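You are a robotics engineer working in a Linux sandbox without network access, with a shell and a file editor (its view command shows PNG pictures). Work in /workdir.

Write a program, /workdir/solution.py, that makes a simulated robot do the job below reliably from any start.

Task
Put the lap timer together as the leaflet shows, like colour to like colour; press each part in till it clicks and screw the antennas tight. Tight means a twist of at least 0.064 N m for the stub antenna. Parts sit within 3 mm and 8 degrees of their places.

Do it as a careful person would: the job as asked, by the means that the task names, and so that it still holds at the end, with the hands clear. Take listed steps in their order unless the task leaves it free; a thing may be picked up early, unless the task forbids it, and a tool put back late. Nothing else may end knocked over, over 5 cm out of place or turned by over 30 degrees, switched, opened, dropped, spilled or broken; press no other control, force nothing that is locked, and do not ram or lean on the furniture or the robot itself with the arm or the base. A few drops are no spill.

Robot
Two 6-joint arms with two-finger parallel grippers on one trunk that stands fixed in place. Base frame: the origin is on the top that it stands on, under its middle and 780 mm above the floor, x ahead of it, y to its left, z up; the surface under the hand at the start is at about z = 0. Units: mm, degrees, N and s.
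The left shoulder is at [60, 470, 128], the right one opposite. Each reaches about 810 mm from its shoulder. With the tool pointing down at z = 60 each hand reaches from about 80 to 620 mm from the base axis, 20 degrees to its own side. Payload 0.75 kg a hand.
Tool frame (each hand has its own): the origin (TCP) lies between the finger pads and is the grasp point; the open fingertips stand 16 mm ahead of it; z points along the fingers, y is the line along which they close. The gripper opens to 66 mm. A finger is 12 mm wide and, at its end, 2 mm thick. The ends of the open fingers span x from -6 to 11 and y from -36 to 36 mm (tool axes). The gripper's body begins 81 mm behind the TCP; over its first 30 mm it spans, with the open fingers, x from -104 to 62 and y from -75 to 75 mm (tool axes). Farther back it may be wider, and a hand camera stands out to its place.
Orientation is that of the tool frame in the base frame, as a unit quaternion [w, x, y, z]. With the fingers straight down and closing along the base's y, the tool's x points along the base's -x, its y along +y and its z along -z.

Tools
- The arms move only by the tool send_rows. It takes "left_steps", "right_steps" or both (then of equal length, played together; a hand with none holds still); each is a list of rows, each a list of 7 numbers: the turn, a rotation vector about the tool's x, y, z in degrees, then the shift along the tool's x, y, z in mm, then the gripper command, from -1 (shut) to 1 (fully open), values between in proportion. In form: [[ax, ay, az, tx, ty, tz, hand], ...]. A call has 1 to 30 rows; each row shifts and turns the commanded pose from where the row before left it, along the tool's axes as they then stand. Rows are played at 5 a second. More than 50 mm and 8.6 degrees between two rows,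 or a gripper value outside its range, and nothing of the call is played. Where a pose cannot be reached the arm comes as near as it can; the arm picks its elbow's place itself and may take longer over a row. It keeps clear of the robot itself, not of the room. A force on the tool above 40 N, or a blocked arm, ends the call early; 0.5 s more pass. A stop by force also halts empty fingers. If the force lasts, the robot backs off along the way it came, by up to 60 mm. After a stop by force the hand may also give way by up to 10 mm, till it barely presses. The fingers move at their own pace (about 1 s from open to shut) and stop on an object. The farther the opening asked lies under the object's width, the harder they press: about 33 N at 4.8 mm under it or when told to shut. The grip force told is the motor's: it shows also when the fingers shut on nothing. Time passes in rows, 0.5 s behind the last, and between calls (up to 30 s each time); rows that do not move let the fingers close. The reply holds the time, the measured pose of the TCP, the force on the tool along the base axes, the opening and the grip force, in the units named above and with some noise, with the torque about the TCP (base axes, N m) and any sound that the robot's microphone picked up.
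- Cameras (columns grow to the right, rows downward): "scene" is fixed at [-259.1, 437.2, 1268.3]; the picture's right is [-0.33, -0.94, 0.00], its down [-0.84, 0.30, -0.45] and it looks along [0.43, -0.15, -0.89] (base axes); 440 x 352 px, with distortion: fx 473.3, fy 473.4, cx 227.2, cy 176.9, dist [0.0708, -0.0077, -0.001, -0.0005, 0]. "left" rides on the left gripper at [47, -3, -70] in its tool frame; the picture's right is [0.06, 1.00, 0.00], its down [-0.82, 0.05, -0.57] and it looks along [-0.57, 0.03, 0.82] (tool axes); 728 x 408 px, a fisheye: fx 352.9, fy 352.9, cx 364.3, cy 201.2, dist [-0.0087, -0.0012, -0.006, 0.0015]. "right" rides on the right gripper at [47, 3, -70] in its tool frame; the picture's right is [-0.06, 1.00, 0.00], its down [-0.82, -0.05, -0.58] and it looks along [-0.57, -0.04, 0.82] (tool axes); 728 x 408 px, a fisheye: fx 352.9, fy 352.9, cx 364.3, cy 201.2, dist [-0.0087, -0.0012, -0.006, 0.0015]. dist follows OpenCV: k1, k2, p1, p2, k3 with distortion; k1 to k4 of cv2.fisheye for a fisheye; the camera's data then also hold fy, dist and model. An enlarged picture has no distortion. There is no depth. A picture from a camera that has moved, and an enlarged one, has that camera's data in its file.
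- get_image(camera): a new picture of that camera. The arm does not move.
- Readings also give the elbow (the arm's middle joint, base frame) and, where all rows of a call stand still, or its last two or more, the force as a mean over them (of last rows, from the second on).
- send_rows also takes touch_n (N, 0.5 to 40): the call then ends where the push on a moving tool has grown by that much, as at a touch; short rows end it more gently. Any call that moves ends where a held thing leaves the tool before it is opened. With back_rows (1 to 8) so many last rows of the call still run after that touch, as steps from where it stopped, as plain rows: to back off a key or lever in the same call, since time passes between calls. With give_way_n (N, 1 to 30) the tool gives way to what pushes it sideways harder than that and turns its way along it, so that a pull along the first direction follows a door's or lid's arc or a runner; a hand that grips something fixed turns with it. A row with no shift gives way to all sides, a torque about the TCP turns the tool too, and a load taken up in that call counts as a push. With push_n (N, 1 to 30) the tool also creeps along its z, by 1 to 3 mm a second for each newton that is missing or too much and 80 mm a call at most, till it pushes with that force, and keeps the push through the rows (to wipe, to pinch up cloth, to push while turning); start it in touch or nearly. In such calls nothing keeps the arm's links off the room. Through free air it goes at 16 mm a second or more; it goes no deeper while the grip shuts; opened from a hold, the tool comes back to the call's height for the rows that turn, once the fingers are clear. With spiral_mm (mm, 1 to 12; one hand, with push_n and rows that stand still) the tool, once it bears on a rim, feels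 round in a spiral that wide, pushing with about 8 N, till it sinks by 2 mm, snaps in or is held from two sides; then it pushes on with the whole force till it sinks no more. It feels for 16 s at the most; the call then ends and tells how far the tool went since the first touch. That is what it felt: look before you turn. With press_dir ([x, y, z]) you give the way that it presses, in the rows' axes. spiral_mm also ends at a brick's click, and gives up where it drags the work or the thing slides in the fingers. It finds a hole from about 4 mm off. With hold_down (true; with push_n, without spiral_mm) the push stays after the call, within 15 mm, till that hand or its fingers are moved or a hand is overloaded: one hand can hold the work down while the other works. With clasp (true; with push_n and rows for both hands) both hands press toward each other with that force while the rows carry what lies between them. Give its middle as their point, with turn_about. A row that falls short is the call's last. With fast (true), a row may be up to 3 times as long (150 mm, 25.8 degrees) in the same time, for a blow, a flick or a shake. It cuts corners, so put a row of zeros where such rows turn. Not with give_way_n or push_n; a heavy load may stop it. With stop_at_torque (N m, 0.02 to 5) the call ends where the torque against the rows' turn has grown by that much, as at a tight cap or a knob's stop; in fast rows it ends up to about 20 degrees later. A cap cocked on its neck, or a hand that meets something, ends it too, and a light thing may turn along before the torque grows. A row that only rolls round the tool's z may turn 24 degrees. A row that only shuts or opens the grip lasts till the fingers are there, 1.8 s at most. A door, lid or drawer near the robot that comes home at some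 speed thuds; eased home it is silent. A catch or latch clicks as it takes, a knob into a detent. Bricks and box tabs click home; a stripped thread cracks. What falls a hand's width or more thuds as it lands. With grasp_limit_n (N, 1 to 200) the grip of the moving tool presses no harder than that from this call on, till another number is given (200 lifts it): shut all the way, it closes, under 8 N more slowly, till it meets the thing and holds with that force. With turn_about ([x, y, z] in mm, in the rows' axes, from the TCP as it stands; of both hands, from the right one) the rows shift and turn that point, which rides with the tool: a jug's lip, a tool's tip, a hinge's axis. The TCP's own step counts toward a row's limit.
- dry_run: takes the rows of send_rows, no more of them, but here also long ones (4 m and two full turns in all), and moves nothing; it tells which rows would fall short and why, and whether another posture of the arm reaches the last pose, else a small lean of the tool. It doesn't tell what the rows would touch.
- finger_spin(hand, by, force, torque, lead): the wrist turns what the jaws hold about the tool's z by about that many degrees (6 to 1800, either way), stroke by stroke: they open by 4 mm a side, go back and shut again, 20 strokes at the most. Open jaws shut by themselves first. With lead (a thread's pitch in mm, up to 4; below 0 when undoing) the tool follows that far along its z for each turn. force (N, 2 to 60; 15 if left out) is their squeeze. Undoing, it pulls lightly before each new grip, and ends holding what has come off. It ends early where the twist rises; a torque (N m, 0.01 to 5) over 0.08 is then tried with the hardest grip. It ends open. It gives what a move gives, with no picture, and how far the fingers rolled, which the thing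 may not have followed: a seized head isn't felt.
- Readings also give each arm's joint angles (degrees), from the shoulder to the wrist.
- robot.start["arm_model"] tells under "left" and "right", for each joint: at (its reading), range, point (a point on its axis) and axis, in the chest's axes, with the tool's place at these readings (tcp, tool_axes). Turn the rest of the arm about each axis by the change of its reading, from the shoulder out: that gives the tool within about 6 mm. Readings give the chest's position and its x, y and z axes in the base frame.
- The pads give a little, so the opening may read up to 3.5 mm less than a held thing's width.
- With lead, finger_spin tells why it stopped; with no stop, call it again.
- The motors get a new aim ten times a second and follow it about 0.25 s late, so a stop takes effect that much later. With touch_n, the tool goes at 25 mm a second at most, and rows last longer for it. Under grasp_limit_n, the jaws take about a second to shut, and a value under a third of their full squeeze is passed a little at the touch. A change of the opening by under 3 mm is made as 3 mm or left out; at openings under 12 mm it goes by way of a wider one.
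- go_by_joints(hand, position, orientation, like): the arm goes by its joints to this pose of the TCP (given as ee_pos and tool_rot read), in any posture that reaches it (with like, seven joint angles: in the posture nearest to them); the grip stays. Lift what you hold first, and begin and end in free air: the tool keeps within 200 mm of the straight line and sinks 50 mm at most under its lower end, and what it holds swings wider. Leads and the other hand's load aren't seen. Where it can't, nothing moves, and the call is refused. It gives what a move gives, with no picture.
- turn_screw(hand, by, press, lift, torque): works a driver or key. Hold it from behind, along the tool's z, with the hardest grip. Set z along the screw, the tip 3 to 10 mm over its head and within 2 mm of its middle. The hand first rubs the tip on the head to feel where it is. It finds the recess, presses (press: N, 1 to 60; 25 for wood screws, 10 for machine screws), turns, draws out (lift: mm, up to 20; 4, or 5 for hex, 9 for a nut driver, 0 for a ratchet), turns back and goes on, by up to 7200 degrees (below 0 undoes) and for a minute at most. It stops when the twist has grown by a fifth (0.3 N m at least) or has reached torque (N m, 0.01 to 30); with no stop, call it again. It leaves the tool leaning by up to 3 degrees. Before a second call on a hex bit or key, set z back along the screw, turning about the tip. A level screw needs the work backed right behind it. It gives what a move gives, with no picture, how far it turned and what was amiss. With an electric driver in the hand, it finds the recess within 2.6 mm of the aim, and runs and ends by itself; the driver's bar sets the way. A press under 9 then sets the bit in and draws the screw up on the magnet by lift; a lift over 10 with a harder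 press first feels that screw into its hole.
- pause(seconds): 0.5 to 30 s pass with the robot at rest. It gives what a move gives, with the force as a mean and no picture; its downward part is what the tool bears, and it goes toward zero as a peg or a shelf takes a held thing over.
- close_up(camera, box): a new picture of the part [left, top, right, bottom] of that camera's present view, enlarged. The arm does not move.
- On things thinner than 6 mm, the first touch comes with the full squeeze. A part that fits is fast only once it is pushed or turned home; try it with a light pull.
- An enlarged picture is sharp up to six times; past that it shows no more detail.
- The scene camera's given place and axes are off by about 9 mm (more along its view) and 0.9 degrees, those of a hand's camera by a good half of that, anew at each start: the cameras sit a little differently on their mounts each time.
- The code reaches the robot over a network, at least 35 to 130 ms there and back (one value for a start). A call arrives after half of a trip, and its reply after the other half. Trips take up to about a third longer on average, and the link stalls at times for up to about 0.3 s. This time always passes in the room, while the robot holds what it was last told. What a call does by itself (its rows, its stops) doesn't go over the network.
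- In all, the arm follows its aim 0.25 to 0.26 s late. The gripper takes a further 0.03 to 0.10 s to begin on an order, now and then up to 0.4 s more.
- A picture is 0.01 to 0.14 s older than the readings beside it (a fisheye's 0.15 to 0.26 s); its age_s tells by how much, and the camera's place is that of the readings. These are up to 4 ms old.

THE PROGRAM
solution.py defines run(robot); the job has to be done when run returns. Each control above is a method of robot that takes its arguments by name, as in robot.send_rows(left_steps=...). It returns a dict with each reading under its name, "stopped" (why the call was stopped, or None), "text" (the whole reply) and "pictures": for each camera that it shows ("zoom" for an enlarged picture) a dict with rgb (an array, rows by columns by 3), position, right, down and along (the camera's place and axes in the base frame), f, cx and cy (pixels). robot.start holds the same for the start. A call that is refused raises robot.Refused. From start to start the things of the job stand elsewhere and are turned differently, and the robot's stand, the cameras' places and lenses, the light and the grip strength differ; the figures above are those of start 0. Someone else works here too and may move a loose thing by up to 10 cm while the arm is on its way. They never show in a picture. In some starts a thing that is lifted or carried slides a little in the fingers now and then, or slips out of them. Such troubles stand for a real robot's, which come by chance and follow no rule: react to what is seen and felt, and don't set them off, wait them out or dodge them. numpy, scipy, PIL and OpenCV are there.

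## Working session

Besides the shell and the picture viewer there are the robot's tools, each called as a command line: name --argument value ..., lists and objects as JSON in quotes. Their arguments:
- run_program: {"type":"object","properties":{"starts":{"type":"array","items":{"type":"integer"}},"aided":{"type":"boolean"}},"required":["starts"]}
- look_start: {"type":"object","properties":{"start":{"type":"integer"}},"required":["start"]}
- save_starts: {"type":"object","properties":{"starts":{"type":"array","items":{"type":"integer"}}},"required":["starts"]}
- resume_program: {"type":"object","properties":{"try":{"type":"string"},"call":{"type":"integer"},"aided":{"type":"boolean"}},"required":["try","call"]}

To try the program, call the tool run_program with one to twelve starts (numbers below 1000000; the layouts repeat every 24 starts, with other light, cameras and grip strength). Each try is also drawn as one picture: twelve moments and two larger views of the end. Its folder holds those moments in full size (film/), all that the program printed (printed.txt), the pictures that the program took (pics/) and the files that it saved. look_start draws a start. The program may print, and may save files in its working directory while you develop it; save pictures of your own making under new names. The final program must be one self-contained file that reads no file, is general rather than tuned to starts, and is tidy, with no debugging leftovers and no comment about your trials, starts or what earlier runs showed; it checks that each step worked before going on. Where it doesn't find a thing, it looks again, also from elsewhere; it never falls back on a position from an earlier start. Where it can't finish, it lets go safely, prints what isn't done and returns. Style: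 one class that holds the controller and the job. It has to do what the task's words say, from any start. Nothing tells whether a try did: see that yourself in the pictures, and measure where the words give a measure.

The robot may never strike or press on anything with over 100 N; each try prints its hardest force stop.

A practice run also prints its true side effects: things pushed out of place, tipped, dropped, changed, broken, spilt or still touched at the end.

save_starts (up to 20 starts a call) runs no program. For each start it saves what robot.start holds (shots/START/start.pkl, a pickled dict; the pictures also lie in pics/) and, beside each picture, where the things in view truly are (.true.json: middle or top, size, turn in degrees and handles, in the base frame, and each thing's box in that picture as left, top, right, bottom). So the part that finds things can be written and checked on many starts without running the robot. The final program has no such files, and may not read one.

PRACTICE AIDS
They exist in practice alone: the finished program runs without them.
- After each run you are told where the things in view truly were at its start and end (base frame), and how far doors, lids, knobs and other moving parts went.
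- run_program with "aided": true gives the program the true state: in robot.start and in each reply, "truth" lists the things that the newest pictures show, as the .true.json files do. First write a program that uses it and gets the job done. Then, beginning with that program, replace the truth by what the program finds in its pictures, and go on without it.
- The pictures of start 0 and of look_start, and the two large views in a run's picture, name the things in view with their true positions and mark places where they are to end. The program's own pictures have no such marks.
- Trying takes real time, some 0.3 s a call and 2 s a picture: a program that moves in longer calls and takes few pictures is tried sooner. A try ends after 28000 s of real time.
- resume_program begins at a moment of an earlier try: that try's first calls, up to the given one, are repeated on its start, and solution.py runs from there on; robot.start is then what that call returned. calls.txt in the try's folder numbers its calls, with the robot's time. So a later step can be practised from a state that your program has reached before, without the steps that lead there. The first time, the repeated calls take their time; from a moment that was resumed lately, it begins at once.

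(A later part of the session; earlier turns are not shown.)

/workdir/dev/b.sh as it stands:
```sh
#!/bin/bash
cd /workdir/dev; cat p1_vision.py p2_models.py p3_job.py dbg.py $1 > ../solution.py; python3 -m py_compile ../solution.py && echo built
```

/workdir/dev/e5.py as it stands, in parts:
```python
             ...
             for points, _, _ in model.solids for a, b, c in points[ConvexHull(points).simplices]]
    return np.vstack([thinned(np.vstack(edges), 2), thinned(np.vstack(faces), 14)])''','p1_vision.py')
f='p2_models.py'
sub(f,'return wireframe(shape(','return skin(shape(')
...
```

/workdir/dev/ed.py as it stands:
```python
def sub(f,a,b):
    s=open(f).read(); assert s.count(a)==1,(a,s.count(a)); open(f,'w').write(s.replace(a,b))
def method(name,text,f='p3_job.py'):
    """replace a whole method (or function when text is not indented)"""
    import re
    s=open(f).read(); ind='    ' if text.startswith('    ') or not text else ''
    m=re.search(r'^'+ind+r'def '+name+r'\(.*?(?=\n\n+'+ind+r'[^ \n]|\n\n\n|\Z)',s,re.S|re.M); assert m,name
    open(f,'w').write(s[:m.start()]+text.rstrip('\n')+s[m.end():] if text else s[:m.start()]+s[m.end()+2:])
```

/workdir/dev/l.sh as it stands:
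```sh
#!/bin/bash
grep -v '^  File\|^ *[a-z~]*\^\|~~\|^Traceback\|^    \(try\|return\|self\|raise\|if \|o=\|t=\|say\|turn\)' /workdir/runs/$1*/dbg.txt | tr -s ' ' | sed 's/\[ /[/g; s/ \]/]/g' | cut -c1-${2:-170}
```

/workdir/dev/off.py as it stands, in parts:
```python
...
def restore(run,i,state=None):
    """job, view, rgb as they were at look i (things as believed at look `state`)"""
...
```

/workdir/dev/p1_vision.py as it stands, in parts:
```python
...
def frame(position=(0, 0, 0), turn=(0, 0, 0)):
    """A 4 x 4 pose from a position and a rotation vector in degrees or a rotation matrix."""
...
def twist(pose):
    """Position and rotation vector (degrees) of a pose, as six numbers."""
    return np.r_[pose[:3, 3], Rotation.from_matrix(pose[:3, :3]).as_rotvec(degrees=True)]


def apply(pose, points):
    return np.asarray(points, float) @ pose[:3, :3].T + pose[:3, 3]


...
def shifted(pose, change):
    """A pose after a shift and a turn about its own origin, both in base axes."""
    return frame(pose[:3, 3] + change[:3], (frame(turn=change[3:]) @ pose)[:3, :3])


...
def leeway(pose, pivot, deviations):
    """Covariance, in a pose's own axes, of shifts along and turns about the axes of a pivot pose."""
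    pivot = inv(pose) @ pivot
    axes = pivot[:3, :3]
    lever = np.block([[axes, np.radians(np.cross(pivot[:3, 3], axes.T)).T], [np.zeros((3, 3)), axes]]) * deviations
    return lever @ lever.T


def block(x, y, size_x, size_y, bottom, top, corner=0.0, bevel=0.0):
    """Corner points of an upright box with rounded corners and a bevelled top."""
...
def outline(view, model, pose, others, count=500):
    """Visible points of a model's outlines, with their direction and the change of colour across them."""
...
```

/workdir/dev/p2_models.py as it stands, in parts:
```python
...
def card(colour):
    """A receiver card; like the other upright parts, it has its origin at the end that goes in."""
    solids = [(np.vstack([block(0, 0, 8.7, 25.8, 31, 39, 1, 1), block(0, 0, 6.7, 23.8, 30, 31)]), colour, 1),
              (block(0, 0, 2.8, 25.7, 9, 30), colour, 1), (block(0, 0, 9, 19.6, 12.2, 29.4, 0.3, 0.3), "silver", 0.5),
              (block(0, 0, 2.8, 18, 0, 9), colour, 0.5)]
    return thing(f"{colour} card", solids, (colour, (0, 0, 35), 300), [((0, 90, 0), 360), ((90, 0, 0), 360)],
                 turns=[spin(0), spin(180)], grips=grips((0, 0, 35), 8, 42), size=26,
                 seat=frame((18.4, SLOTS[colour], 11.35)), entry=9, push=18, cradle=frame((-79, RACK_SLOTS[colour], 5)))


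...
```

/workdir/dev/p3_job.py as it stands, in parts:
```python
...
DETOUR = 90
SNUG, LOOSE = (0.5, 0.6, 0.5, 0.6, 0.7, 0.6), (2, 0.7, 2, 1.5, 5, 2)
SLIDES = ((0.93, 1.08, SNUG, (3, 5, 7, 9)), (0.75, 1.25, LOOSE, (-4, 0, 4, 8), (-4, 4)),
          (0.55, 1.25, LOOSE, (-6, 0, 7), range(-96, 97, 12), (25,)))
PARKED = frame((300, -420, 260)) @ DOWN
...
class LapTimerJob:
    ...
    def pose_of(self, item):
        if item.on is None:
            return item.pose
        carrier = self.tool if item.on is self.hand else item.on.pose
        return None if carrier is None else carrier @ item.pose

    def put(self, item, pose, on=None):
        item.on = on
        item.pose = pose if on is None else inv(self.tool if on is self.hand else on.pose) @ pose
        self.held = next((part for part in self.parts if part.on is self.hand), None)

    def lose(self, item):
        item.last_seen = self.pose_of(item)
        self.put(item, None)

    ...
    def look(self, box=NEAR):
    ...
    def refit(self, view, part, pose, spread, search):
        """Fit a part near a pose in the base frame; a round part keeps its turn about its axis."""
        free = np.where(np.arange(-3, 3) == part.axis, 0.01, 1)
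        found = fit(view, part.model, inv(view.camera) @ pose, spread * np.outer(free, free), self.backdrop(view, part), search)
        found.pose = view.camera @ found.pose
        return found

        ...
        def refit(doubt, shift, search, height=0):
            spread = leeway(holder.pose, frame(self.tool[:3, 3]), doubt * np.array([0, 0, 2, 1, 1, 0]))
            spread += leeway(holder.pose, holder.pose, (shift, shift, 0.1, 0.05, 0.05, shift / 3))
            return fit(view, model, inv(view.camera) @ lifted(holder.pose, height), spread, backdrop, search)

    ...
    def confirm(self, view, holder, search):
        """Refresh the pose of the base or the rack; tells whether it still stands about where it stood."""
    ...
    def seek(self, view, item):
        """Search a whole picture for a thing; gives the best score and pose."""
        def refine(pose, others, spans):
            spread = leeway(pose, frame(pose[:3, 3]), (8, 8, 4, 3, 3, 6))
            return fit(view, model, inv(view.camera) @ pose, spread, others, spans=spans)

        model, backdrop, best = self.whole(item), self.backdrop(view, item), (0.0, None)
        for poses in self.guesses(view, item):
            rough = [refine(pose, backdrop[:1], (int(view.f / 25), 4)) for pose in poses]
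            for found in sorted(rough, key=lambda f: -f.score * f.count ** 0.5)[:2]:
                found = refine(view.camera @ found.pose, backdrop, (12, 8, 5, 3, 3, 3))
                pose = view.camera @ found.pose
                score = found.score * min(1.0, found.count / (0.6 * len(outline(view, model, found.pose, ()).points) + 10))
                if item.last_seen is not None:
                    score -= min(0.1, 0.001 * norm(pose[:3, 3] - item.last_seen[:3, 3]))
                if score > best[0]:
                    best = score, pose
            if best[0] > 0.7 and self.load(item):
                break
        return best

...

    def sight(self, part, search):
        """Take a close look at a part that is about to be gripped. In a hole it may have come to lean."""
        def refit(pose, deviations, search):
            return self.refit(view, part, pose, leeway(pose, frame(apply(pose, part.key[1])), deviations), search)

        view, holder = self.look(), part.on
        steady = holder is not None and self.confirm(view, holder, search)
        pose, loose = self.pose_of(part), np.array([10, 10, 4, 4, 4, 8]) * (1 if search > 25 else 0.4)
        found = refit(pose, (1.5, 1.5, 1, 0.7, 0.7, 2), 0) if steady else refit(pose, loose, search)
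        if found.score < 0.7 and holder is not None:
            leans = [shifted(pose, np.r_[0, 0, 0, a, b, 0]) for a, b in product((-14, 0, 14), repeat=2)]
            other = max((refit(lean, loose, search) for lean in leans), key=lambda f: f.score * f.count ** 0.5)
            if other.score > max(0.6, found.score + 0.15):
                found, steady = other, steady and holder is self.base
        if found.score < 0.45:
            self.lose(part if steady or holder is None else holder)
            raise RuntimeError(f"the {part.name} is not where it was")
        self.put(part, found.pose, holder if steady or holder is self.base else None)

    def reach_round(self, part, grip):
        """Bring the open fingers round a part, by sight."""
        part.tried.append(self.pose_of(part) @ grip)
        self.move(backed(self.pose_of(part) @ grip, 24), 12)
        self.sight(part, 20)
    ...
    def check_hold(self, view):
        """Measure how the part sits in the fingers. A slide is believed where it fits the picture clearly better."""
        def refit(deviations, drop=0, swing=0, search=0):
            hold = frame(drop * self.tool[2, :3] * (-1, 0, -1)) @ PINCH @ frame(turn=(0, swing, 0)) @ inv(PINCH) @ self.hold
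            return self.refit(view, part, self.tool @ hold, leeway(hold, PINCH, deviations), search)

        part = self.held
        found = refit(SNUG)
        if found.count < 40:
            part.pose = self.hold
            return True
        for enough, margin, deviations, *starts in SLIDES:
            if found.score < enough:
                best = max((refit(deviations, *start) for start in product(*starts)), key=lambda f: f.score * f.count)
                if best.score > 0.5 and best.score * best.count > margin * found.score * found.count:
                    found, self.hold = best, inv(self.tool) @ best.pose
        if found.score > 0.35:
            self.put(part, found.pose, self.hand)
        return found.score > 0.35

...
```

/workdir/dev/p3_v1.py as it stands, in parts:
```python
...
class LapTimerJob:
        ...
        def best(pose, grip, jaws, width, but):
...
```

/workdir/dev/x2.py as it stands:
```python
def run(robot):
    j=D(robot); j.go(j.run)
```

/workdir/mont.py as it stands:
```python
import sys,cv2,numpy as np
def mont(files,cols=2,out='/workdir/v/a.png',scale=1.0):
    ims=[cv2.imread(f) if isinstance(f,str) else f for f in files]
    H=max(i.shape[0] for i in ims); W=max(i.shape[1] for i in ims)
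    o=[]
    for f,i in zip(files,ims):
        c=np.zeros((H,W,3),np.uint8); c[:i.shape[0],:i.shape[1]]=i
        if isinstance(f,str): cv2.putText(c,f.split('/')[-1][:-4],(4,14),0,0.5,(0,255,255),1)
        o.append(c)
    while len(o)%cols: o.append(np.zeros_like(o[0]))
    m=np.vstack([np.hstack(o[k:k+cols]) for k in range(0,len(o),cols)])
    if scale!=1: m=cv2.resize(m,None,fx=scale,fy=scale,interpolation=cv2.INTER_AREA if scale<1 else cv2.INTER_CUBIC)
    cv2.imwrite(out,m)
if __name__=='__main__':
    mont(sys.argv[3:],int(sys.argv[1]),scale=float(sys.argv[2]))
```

View /workdir/v/a.png

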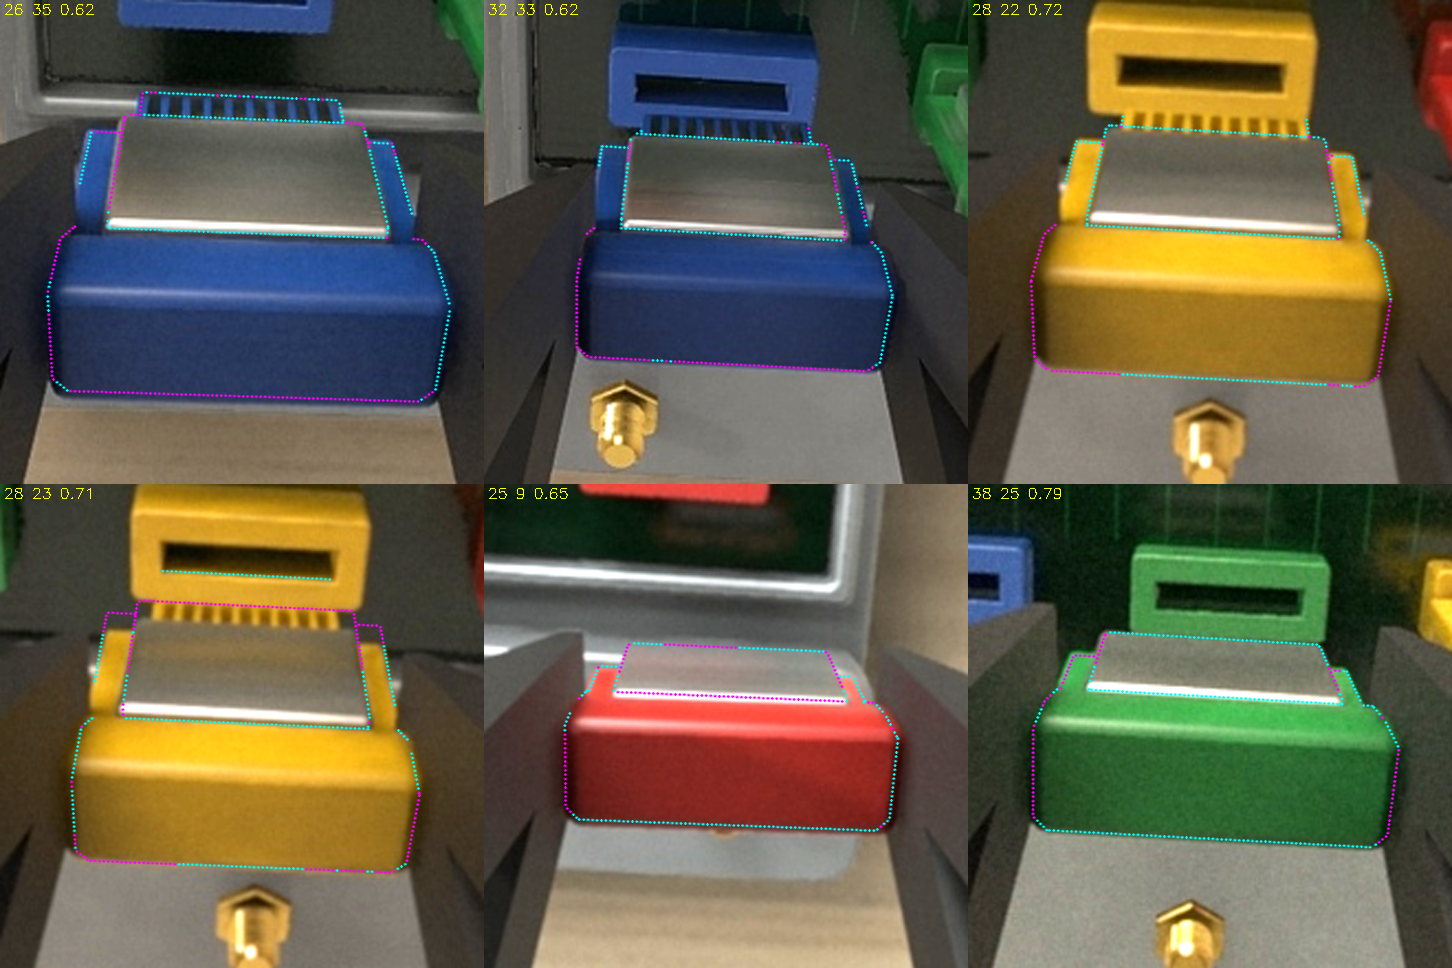

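```bash
cd /workdir/dev && cat > e8.py <<'E'
from ed import *
f='p2_models.py'
sub(f,'block(0, 0, 6.7, 23.8, 30, 31)]), colour, 1),','block(0, 0, 6.7, 23.8, 30, 31)]), colour, 0.35),')
sub(f,'12.2, 29.4, 0.3, 0.3), "silver", 0.5),','12.2, 29.4, 0.3, 0.3), "silver", 1),')
f='p3_job.py'
sub(f,'''                best = max((refit(deviations, *start) for start in product(*starts)), key=lambda f: f.score * f.count)
                if best.score > 0.5 and best.score * best.count > margin * found.score * found.count:''','''                best = max((refit(deviations, *start) for start in product(*starts)), key=merit)
                if best.score > 0.5 and merit(best) > margin * merit(found):''')
sub(f,'''SNUG, LOOSE = (0.5, 0.6, 0.5, 0.6, 0.7, 0.6), (2, 0.7, 2, 1.5, 5, 2)
SLIDES = ((0.93, 1.08, SNUG, (3, 5, 7, 9)), (0.75, 1.25, LOOSE, (-4, 0, 4, 8), (-4, 4)),
          (0.55, 1.25, LOOSE, (-6, 0, 7), range(-96, 97, 12), (25,)))''','''SNUG = (0.4, 0.6, 0.4, 0.6, 0.7, 0.6)
SLIDES = ((0.93, 1.1, SNUG, (3, 5, 7, 9)), (0.75, 1.25, (0.6, 0.7, 1, 1.5, 5, 2), (-4, 0, 4, 8), (-4, 4)),
          (0.55, 1.25, (2, 0.7, 2, 1.5, 5, 2), (-6, 0, 7), range(-96, 97, 12), (25,)))''')
sub(f,'sorted(rough, key=lambda f: -f.score * f.count ** 0.5)[:2]','sorted(rough, key=merit)[-2:]')
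sub(f,'for lean in leans), key=lambda f: f.score * f.count ** 0.5)','for lean in leans), key=merit)')
open('p1_vision.py','a').write('''

def merit(found):
    """Ranks fits of one thing: a good match counts, and so does a long visible outline."""
    return found.score * found.count ** 0.5
''')
E
python3 e8.py; export OMP_NUM_THREADS=1 OPENBLAS_NUM_THREADS=1; time python3 t16.py '03[34]_start*'
```

```text
24 red ca miss [-0.5 -0.1 -2.4] p12 SLID[-0.7 -0. -2. 1.7]
24 proces miss [-0.8 0.1 -2.9]
31 proces miss [ 0.8 0.1 -6. ] p47 SLID[ 0.1 1.1 3.3 -2. ]
31 beeper miss [ 0.4 0.2 -1.9] p53 SLID[ 1.2 1.1 -1.3 -0. ]
31 cell miss [ 0.2 -0.3 -7.2] p68 SLID[-0.4 1.1 -2.5 1.6]
31 cell miss [-2. 0.7 -4.4] p76 SLID[ 0.7 1.1 -2.5 -1.2]
31 hood miss [ 1.2 -0.2 -4.3] p88 SLID[-2.3 0.1 6.6 0.4] p89 SLID[-0.2 0.7 -3.5 -1.2]
36 green miss [ 0.5 -1.2 -2.1]
36 blue c miss [ 0. -0.2 -0. ]
36 beeper miss [-0.8 1.2 -2. ] p50 SLID[-1.2 0.1 -4.5 1.9]
36 cell miss [ 0.1 1.2 -5. ] p73 SLID[0.8 0. 2.1 0.3]
36 hood miss [-2.4 0.8 -3.2] p79 SLID[-0.1 -0.2 -0.1 -4.6]
46 red ca miss [-0.2 0.1 -3.5] p14 SLID[ 0.1 -0.1 -0.7 3.2]
46 proces miss [ 0.7 0. -5.8] p56 SLID[ 0.9 0. 3.5 -0.9]
46 beeper miss [-0.3 0.3 -2. ] p63 SLID[-0. 0.1 -0.4 3.7]
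46 cell miss [-0.7 0.5 -6.5] p95 SLID[ 2.5 0. -2. 2. ]
46 antenn miss [ 1.6 -0.2 -3.3] p146 SLID[0.5 0.1 3.1 0.8]
46 antenn miss [ 0.4 0.1 -7.4] p173 SLID[-0.1 0. 8.8 0.3]
25 red ca miss [0.9 1.2 0. ]
26 cell miss [-0.1 0.5 -6.7] p65 SLID[ 1.5 -0. 2.5 2. ]
27 cell miss [ 1.8 0.4 -6.9] p59 SLID[ 0.9 -0. -3.6 1.3]
27 cell miss [ 0.3 0.4 -6.8] p71 SLID[ 1. 0. -1.2 1.7]
27 hood miss [ 1.9 -1.4 -3.4] p79 SLID[-0.5 -0.2 -0.8 9.5]
28 red ca miss [-0.6 -0.1 -2.1] p13 SLID[-3.6 -0. -5.4 36.3]
28 yellow miss [-1.6 -0.1 -2.6] p26 SLID[-3.5 0.2 -2.3 37.8]
28 proces miss [ 0.7 0.1 -5.4] p59 SLID[ 0.5 -0. 3.4 -0.3]
29 proces miss [-0.9 -0. -2.6]
32 green miss [ 0.6 -0.4 -0.2]
32 proces miss [ 0.1 0.1 -2.8] p40 SLID[-0.7 0.4 4.2 0.4]
33 beeper miss [-0.8 1.2 -0.9] p53 SLID[ 0.2 0.1 -4.1 1.9]
34 green miss [-0.3 -0.1 -2.2] p31 SLID[ 0.3 -0.1 -0. 4.2]
34 proces miss [-0.9 0.2 -2. ]
37 blue c miss [-0.1 -0. -2. ] p37 SLID[-1.5 -0.2 -1.5 1. ]
38 green miss [-0.3 -0.2 1.2]
38 cell miss [-0.6 1. -4.6] p91 SLID[ 1. -0.2 -1.3 2.7]
38 antenn miss [-0.8 -0.1 -2.6]
38 antenn miss [-1.2 -0.4 -2.5]
real	7m0.665s
user	13m18.055s
sys	0m2.233s
```

```bash
cd /workdir/dev && cat > mine2.py <<'E'
import re,glob,sys
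import numpy as np
for d in sorted(glob.glob('/workdir/runs/03[34]_start*')):
    out=[]; part=None
    for l in open(d+'/dbg.txt'):
        if l.startswith('====='): part=l.split()[1] if 'card' in l or 'processor' in l else None; sl=''; g=None
        if not part: continue
        if ' grip #' in l: g=float(re.search(r'tool \[(.*?)\]',l).group(1).split()[2])
        m=re.search(r'SLID\[(.*?)\]',l)
        if m: sl+='(S%s,%s)'%tuple(np.array(m.group(1).split(),float)[[0,2]])
        if 'pushed' in l and g: out.append('%s %.1f%s'%(part[:3],float(re.search(r'tool \[(.*?)\]',l).group(1).split()[2])-g,sl))
    print(d[-2:],' | '.join(out))
E
python3 mine2.py
```

```text
24 red 5.9 | yel 6.7 | gre 5.9 | blu 7.3 | pro 7.2
31 red 7.0 | yel 6.0 | gre 5.8 | blu 7.0(S-1.4,2.2) | pro 7.6(S0.3,3.0)
36 red 7.0 | yel 6.7 | gre 7.0 | blu 7.3(S-0.6,2.5) | pro 7.7
46 red 6.6(S0.1,-0.8) | yel 7.1 | gre 7.7 | blu 7.1 | pro 7.4
25 red 6.9(S-1.3,3.5) | yel 7.5 | gre 6.6 | blu 7.1 | pro 7.4
26 red 7.4 | yel 7.2 | gre 7.2 | blu 7.2 | pro 7.3
27 red 6.9 | yel 7.3 | gre 6.5 | blu 6.4 | pro 7.1
28 red 14.8 | red 7.1 | yel 13.5(S-1.1,2.4) | yel 9.9(S-1.1,2.4) | gre 6.1 | blu 7.8 | pro 5.9
29 red 6.3 | yel 6.7 | gre 6.1 | blu 6.6 | pro 6.0
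30 red 9.4 | yel 7.2 | gre 8.0 | blu 8.4 | pro 7.2
32 red 6.2 | yel 7.1 | gre 6.7(S-1.6,1.4) | blu 7.6 | pro 11.2(S-0.4,4.1)
33 red 6.5 | yel 7.4 | gre 7.0 | blu 6.7 | pro 7.5
34 red 6.8 | yel 7.2 | gre 6.6(S0.3,0.0) | blu 7.5 | pro 6.8
35 red 8.0 | yel 7.5 | gre 8.0(S-1.0,2.2) | blu 7.4 | pro 8.4
37 red 7.2 | yel 6.7 | gre 6.3 | blu 6.1 | pro 7.3
38 red 7.1 | yel 7.2 | gre 6.4(S-1.4,2.8) | blu 7.4 | pro 7.0
```

```bash
cd /workdir/dev && for r in 034_start25 034_start27 033_start31 033_start36 034_start26 034_start38 033_start46; do echo $r; ./l.sh $r 140 | sed -n '/===== hood/,/===== \(ant\|hood\)/p' | grep -v "travelled\|before\|base 0\|^ *p[0-9]* rack" | head -19 | cut -c1-125; done
```

```text
034_start25
===== hood #323 p80
 grip cost 4 tool [253.5 513. 65.8 -0.5 0.4 -96.3] open 40 0.8s
 p80 seek hood 0.75 [249.3 509.1 1. 0.3 0.4 -6.2] 0s
 grip cost 2 tool [249.9 509.7 67. 0.5 0.1 83.8] open 40 0.7s
 p81 sight 0.70/808 [247.9 507.9 -0.4 -0.9 0.2 -6.1]
 p82 sight 0.64/806 [247.6 507.2 -0.3 -0.5 0.2 -6.1]
 p83 sight 0.57/779 [247.6 507.5 -0.2 -0.4 0.2 -6.1]
 p84 sight 0.58/763 [247.9 507.3 0.1 -0.5 0.1 -6.2]
 grip #342 t 462.1 tool [248.1 508.7 64.6 0.1 0.7 84.1] F [-2.09, 0.08, 0.76] T [0.04, -0.23, 0.03] w 15.4 elb 460.1
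 held 0.73 0.77/5 [1.1 -0.6 -64.8 -0.4 -0.4 -90.1] miss [-77.6 -3.5 55.9]
 p86 base 1.00 0 [294.9 293.7 -3.3] lean [0. -2.] rise 0.0 
 held 0.78 0.78/5 [1.1 -0.3 -64.7 -0.3 -0.1 -90.1] miss [-0.6 -0.5 50.2]
 p87 base 1.00 0 [294.9 293.7 -3.3] lean [-0.2 -2.2] rise -0.1 
 held 0.78 0.78/5 [1.1 -0.3 -64.7 -0.3 -0. -90.1] miss [-0.6 -2.2 22.6]
 p88 base 1.00 46 [294.9 293.7 -3.3] lean [-0.2 -2.2] rise -0.1 
 held 0.77 0.77/5 [1.1 -0.3 -64.7 -0.3 -0. -90.1] miss [-2.4 -0.2 7.1]
 peck from [-3.4 -2.7 7.9] #360
 held 0.77 0.77/5 [1. -0.4 -64.7 -0.3 -0. -90.] miss [0.8 -5. -4.1]
 held 0.77 0.77/5 [1. -0.4 -64.7 -0.4 -0. -90.] miss [0.8 -4.9 -4.3]
034_start27
===== hood #282 p74
 grip cost 1 tool [329.9 485.1 60.3 -1.2 0.1 12.3] open 40 0.8s
 p74 seek hood 0.96 [325. 484.2 1. 0.8 0.8 102.] 0s
 grip cost 1 tool [327.2 484.6 67. -0. 1. 12.] open 40 0.8s
 p75 sight 0.90/813 [326.9 484.6 -0.3 0.1 0.1 102.]
 p76 sight 0.87/727 [327.2 484.3 -0.4 0. 0.2 101.9]
 p77 sight 0.84/728 [326.6 484.4 -0.4 0.3 0.2 102.]
 grip #293 t 399.9 tool [328. 484.7 65.3 0.2 0.6 11.7] F [-0.13, -0.09, 3.92] T [-0.07, 0.22, 0.01] w 15.4 elb 471.0
 held 0.80 0.86/5 [-5.4 -0.7 -64.3 3.3 4.2 90.3] miss [-81.4 0.3 53.9]
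 p79 base 1.00 0 [292.1 299.5 -3.3] lean [-0.2 -1.1] rise -1.5 
 held 0.24 0.75/5 SLID[-0.4 -0.1 -2.5 1. 7.7 0.3] [-7.8 -1.1 -62.8 5.1 6.7 89.6] miss [-2.4 2.2 51.5]
 p80 base 1.00 0 [292.1 299.5 -3.3] lean [-0.2 -1.1] rise -1.5 
 held 0.83 0.92/5 SLID[-0. -0.1 3.2 0.5 3.5 -0.] [-11. -1.6 -65.5 7.5 9.9 89.4] miss [-2.1 3.1 19.2]
 p81 base 1.00 49 [292.1 299.5 -3.3] lean [-0.1 -1.3] rise -0.9 
 held 0.87 0.88/5 [-11. -1.8 -65.5 7.3 9.9 89.5] miss [-2. -0.9 7.7]
 peck from [-3. -2.8 7.6] #314
 held 0.87 0.87/5 [-10.9 -1.4 -65.5 7.5 9.6 89.6] miss [0.4 -0.5 -3.7]
 ! call 319 ['heard: snap', "stopped in row 12: touch"]
 pushed #320 t 440.8 tool [273.5 300.4 76.8 -7.7 -10.2 -92.6] F [-0.46, 0.39, -1.83] T [-0.06, -0.11, -0.02] w 15.4 elb 471.0
033_start31
===== hood #306 p82
 grip cost 3 tool [248.6 506.8 64.5 -0.2 0.4 -77.9] open 40 0.6s
 p82 seek hood 0.88 [255.8 514.1 -0.6 0.1 0.3 11.3] 0s
 grip cost 3 tool [256.3 513. 65.4 -0.2 0.3 -78.7] open 40 0.7s
 p83 sight 0.81 778 [255.7 513.9 -0.7 0.1 0.2 11.4]
 p84 sight 0.78 776 [255.8 514.2 -0.7 0.1 0.2 11.3]
 p85 sight 0.78 704 [255.2 515.6 1. 0.8 0.2 11.3]
 p86 sight 0.81 705 [255.4 516.4 1.9 1.2 0.1 11.4]
 p87 sight 0.81 717 [255.3 516.8 1.8 1.2 0.1 11.4]
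 grip #324 t 433.4 tool [255.6 513.7 67.9 0.7 1.6 -78.2] F [-1.92, -0.3, -0.43] T [0.08, 0.02, 0.01] w 15.3 elb 460.0
 held 0.34 0.90/5 SLID[-2.7 0.8 2.9 -0.6 -0.7 0.4] [1. 1.4 -68.3 -0.4 -1.3 89.6] miss [-89.4 -7.4 49.6]
 held 0.92 0.94/5 [1. 1.4 -68.2 -0.4 -1.3 89.6] miss [-0.7 -1.9 49.9]
 held 0.92 0.94/5 [1. 1.4 -68.2 -0.4 -1.3 89.6] miss [-0.9 -0.4 22.9]
 held 0.92 0.94/5 [1. 1.4 -68.2 -0.4 -1.3 89.6] miss [-1.8 -0.8 6.5]
 peck from [-2.3 -2.9 7.9] #341
 held 0.92 0.93/5 [1.4 1.7 -68.2 -0.5 -1.7 89.7] miss [0.3 0.5 -4.5]
 ! call 346 ['heard: snap', "stopped in row 12: touch"]
 pushed #347 t 467.2 tool [270.8 298.3 78.3 0.2 1.4 -89.5] F [-3.92, 1.98, -1.83] T [-0.26, -0.44, -0.08] w 15.3 elb 458.1
 seat 0.95 869 [-17.3 0.1 10.4 0.1 0. -0.] off 0.1
033_start36
===== hood #265 p75
 grip cost 2 tool [228.8 494.9 67.5 0.6 0. 86.7] open 40 0.6s
 p75 seek hood 0.81 [232.5 493.7 -0.5 -0.2 0. -3.8] 0s
 grip cost 2 tool [232.7 494.9 65.5 -0.1 0.2 86.2] open 40 0.6s
 p76 sight 0.90 804 [233.4 498.9 -0.3 -0.1 -0.1 -4.]
 p77 sight 0.88 797 [233.3 498.2 -0.1 -0.3 -0. -4.3]
 p78 sight 0.87 728 [233.2 497.5 0.3 -0.6 -0.2 -4.5]
 grip #276 t 364.3 tool [233.8 499.4 65.4 -0. -0.1 85.7] F [1.28, 1.03, 3.5] T [-0.06, 0.05, -0.03] w 15.4 elb 461.0
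 held 0.67 0.91/13 SLID[-0.1 -0.2 -0.3 1.2 -4.6 -0.8] [4.1 -1.3 -65. 2.4 -4.3 -89.1] miss [-92.6 -6.2 53.2]
 held 0.92 0.94/5 [4.1 -1.3 -65.1 2.5 -4.2 -89.2] miss [-0.7 -0.6 49.3]
 held 0.93 0.94/5 [4.1 -1.2 -65.1 2.5 -4.2 -89.2] miss [1.9 -0.4 26.2]
 held 0.92 0.94/5 [4. -1.2 -65.1 2.5 -4.1 -89.2] miss [-5.4 2.1 5.6]
 peck from [-3.3 -2.2 7.4] #295
 held 0.93 0.93/1 [3.8 -0.1 -65. 3.1 -3.1 -89.2] miss [-2.3 -0.9 -3.]
 ! call 300 ['heard: snap', 'stopped in row 13: the force on the tool passed its limit at 46 N (the readings are from after t
 pushed #301 t 406.3 tool [275.1 301.1 74.7 4. 1.9 -88.8] F [-0.79, 0.71, -2.77] T [-0.24, -0.1, 0.01] w 15.4 elb 449.0
 seat 0.91 880 [-17.2 0. 10.6 -0.4 -0.1 179.9] off 0.1
===== antenna #305 p85
034_start26
===== hood #319 p82
 grip cost 6 tool [271.1 529.2 60.7 -0.9 0.5 8.6] open 60 0.8s
 p82 seek hood 0.93 [269.2 541.8 0.9 0.1 0.8 97.8] 1s
 grip cost 10 tool [272.2 532.6 66.9 -0.5 0.6 7.8] open 60 1.2s
 p83 sight 0.91/832 [269.7 542.1 1.1 -0.3 0.3 97.7]
 p84 sight 0.85/769 [269.6 541.9 0.9 -0.2 0.3 97.6]
 p85 sight 0.77/769 [269.7 541.6 1. -0.3 0.6 97.2]
 grip #331 t 442.4 tool [271.6 532. 65.9 -0.3 0.2 7.6] F [1.83, 0.34, 4.06] T [-0.04, 0.5, -0.01] w 15.3 elb 461.8
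 held 0.88 0.88/5 [0.7 -0.6 -65.3 -0.5 0.1 90.3] miss [-85.3 -0.2 53.3]
 p87 base 1.00 0 [290.5 295.8 0.] lean [-1.1 1.2] rise 0.7 
 held 0.83 0.87/5 [0.7 -0.3 -65.1 -0.2 0.1 90.2] miss [-1.3 0.7 49.8]
 p88 base 1.00 0 [290.5 295.8 0.] lean [-1.1 0.9] rise 0.9 
 held 0.84 0.86/5 [0.7 -0.2 -65.1 -0.1 0. 90.2] miss [-0.4 -0. 23.]
 held 0.83 0.85/5 [0.7 -0.4 -65.2 -0.4 0.1 90.2] miss [-5.2 2.2 5.2]
 peck from [-2.1 -2.9 8.3] #351
 held 0.89 0.89/5 [0.7 -0.4 -65. -0.3 0.1 90.1] miss [0.9 0.3 -4.]
 ! call 356 ['heard: snap', "stopped in row 10: touch"]
 pushed #357 t 482.7 tool [273.6 294.7 76.1 0.4 -0.8 -90.5] F [-5.49, 3.18, 1.82] T [-0.24, -0.26, 0.0] w 15.3 elb 460.0
 seat 0.93 886 [-17.4 0. 10.5 0. 0.2 0.] off 0.1
034_start38
===== hood #343 p96
 p96 seek hood 0.61 [385. 502.7 -1.1 0.4 -0.1 157.2] 0s
 grip cost 4 tool [384.9 501.7 64.9 -0.2 0.3 -112.8] open 40 0.9s
 p97 seek hood 0.88 [395.9 522.6 -0.3 0.3 0.5 156.8] 0s
 grip cost 5 tool [395.8 522. 65.7 -0.5 -0.1 -113.2] open 40 0.8s
 p98 sight 0.84/770 [396.3 522.7 -0.2 -0.3 -0. 156.7]
 p99 sight 0.80/724 [395.9 523. -0.3 -0.1 -0.1 156.6]
 p100 sight 0.76/681 [396.5 523.3 0.2 -0.4 -0.3 156.6]
 p101 sight 0.77/692 [396.2 523.2 0.5 -0.3 -0.3 156.6]
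 p102 sight 0.77/700 [396.1 523. -0.2 -0.4 0.1 156.6]
 grip #364 t 485.1 tool [396. 521.9 66.1 0.3 -0.3 -113.2] F [6.11, 0.79, -0.02] T [-0.11, 0.27, 0.05] w 15.2 elb 480.0
 held 0.89 0.89/5 [-0.2 -0.5 -66.5 0.2 -0.8 -89.9] miss [-83.5 -0.8 55.4]
 p104 base 1.00 0 [283.5 288.9 -0.] lean [-0.9 3.5] rise 0.4 
 held 0.89 0.89/5 [-0.3 0. -66.3 0.4 -0.3 -90.] miss [-2.7 0.8 50.2]
 p105 base 1.00 0 [283.5 288.9 -0.] lean [-1.2 3.5] rise 0.2 
 held 0.88 0.88/5 [-0.3 0. -66.3 0.4 -0.4 -90.] miss [-3.6 0.3 21.6]
 held 0.88 0.88/5 [-0.3 -0. -66.3 0.4 -0.4 -90.] miss [-3.9 -0.4 7.4]
 peck from [-2.3 -2.6 7.7] #383
 held 0.83 0.85/5 [-0.8 0.2 -66.4 0.3 0.2 -89.7] miss [0.4 0.3 -3.2]
033_start46
===== hood #459 p104
 grip cost 1 tool [324.5 526.3 58.3 -2. -0. 1.6] open 40 0.6s
 p104 seek hood 0.77 [323. 529.1 -4. -0.4 -0.1 92.9] 0s
 grip cost 1 tool [323.6 529.4 62. -0.2 -0.3 2.9] open 40 0.6s
 p105 sight 0.91 799 [325.7 529.8 -0.4 0.3 0.6 93.1]
 p106 sight 0.89 796 [325.6 530.7 -0.2 0.5 0.6 93.5]
 p107 sight 0.84 745 [325.4 531.4 0.1 0.8 0.6 93.8]
 grip #469 t 613.0 tool [327.2 530.8 64.2 -0.1 0.8 3.3] F [1.69, 0.19, 3.37] T [-0.06, 0.44, -0.01] w 15.3 elb 476.0
 held 0.91 0.91/5 [-0.7 -0.2 -64.7 -0.3 -0.3 90.5] miss [-78.8 7.8 52.9]
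 held 0.96 0.96/1 [-0.8 0. -64.5 -0.1 -0.3 90.5] miss [-0. -2.4 49.5]
 held 0.96 0.96/1 [-0.8 0.1 -64.5 -0.1 -0.3 90.5] miss [-0.2 -0.7 22.5]
 held 0.95 0.95/1 [-0.8 0.1 -64.5 -0.1 -0.3 90.4] miss [-6.6 0.3 7.9]
 peck from [-1.5 -0.8 7.8] #486
 held 0.94 0.94/1 [-2.1 -0.6 -64.6 0.5 1.2 90.3] miss [2.2 -3.5 -0.2]
 peck from [-2.5 -2.3 8.2] #495
 held 0.84 0.89/5 [-2.4 -0.9 -64.7 0.5 1.6 90.2] miss [2. 0.1 -4.6]
 ! call 500 ['heard: snap', "stopped in row 11: touch"]
 pushed #501 t 659.9 tool [321.8 291.1 75.1 -0.7 -1.3 -88.1] F [-5.59, 4.36, 0.67] T [-0.27, -0.19, 0.02] w 15.3 elb 444.0
 seat 0.92 872 [-17.6 -0.1 10.7 -0.1 1.2 0.1] off 0.4
```

```bash
cd /workdir/dev && python3 - <<'E'
from ed import *
method('sight','''    def sight(self, part, search):
        """Take a close look at a part that is about to be gripped.

        In a hole it may have come to lean, and a row of like edges, as the hood's vents, may lock a fit one edge off.
        """
        def refit(pose, deviations, search):
            return self.refit(view, part, pose, leeway(pose, frame(apply(pose, part.key[1])), deviations), search)

        view, holder = self.look(), part.on
        steady = holder is not None and self.confirm(view, holder, search)
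        pose, loose = self.pose_of(part), np.array([10, 10, 4, 4, 4, 8]) * (1 if search > 25 else 0.4)
        found = refit(pose, (1.5, 1.5, 1, 0.7, 0.7, 2), 0) if steady else refit(pose, loose, search)
        if found.score < 0.85 and holder is None:
            found = max([found] + [refit(found.pose @ frame((0, y, 0)), loose, 0) for y in (-6, 6)], key=merit)
        elif found.score < 0.7:
            leans = [shifted(pose, np.r_[0, 0, 0, a, b, 0]) for a, b in product((-14, 0, 14), repeat=2)]
            other = max((refit(lean, loose, search) for lean in leans), key=merit)
            if other.score > max(0.6, found.score + 0.15):
                found, steady = other, steady and holder is self.base
        if found.score < 0.45:
            self.lose(part if steady or holder is None else holder)
            raise RuntimeError(f"the {part.name} is not where it was")
        self.put(part, found.pose, holder if steady or holder is self.base else None)''')
E
cat > t18.py <<'E'
from off import *
for run,ii in [('034_start25',(81,82,83,84)),('034_start38',(100,101,102)),('033_start31',(83,84,85,86,87)),('034_start26',(85,))]:
  for i in ii:
    j,v,rgb=restore(run,i); j.look=lambda *a:v; p=j.hood; rf=[]; r0=j.refit
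    def r(*a): rf.append(r0(*a)); return rf[-1]
    j.refit=r; j.sight(p,70 if i==ii[0] else 20); print(run,i,['%.2f'%f.score for f in rf],twist(p.pose))
E
python3 t18.py; ./b.sh x2.py
```

```text
034_start25 81 ['0.70', '0.90', '0.54'] [247.2 502.   -0.3  -0.8   0.3  -6.2]
034_start25 82 ['0.64', '0.90', '0.46'] [247.  501.3  -0.2  -0.4   0.3  -6.1]
034_start25 83 ['0.57', '0.82', '0.42'] [247.  501.6  -0.2  -0.5   0.1  -6.2]
034_start25 84 ['0.58', '0.83', '0.42'] [247.3 501.4   0.1  -0.6   0.1  -6.1]
034_start38 100 ['0.76', '0.60', '0.52'] [396.5 523.3   0.2  -0.4  -0.3 156.6]
034_start38 101 ['0.77', '0.62', '0.53'] [396.2 523.2   0.5  -0.4  -0.3 156.6]
034_start38 102 ['0.77', '0.62', '0.53'] [396.1 523.   -0.2  -0.4   0.1 156.6]
033_start31 83 ['0.81', '0.68', '0.67'] [255.7 513.9  -0.7   0.1   0.2  11.4]
033_start31 84 ['0.78', '0.67', '0.64'] [255.8 514.2  -0.7   0.1   0.2  11.3]
033_start31 85 ['0.79', '0.68', '0.67'] [255.2 515.5   0.8   0.7   0.3  11.2]
033_start31 86 ['0.81', '0.69', '0.68'] [255.5 516.4   1.9   1.2   0.1  11.4]
033_start31 87 ['0.81', '0.68', '0.68'] [255.3 516.8   1.8   1.2   0.1  11.4]
034_start26 85 ['0.78', '0.54', '0.63'] [269.8 541.6   0.9  -0.3   0.6  97.2]
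built
```

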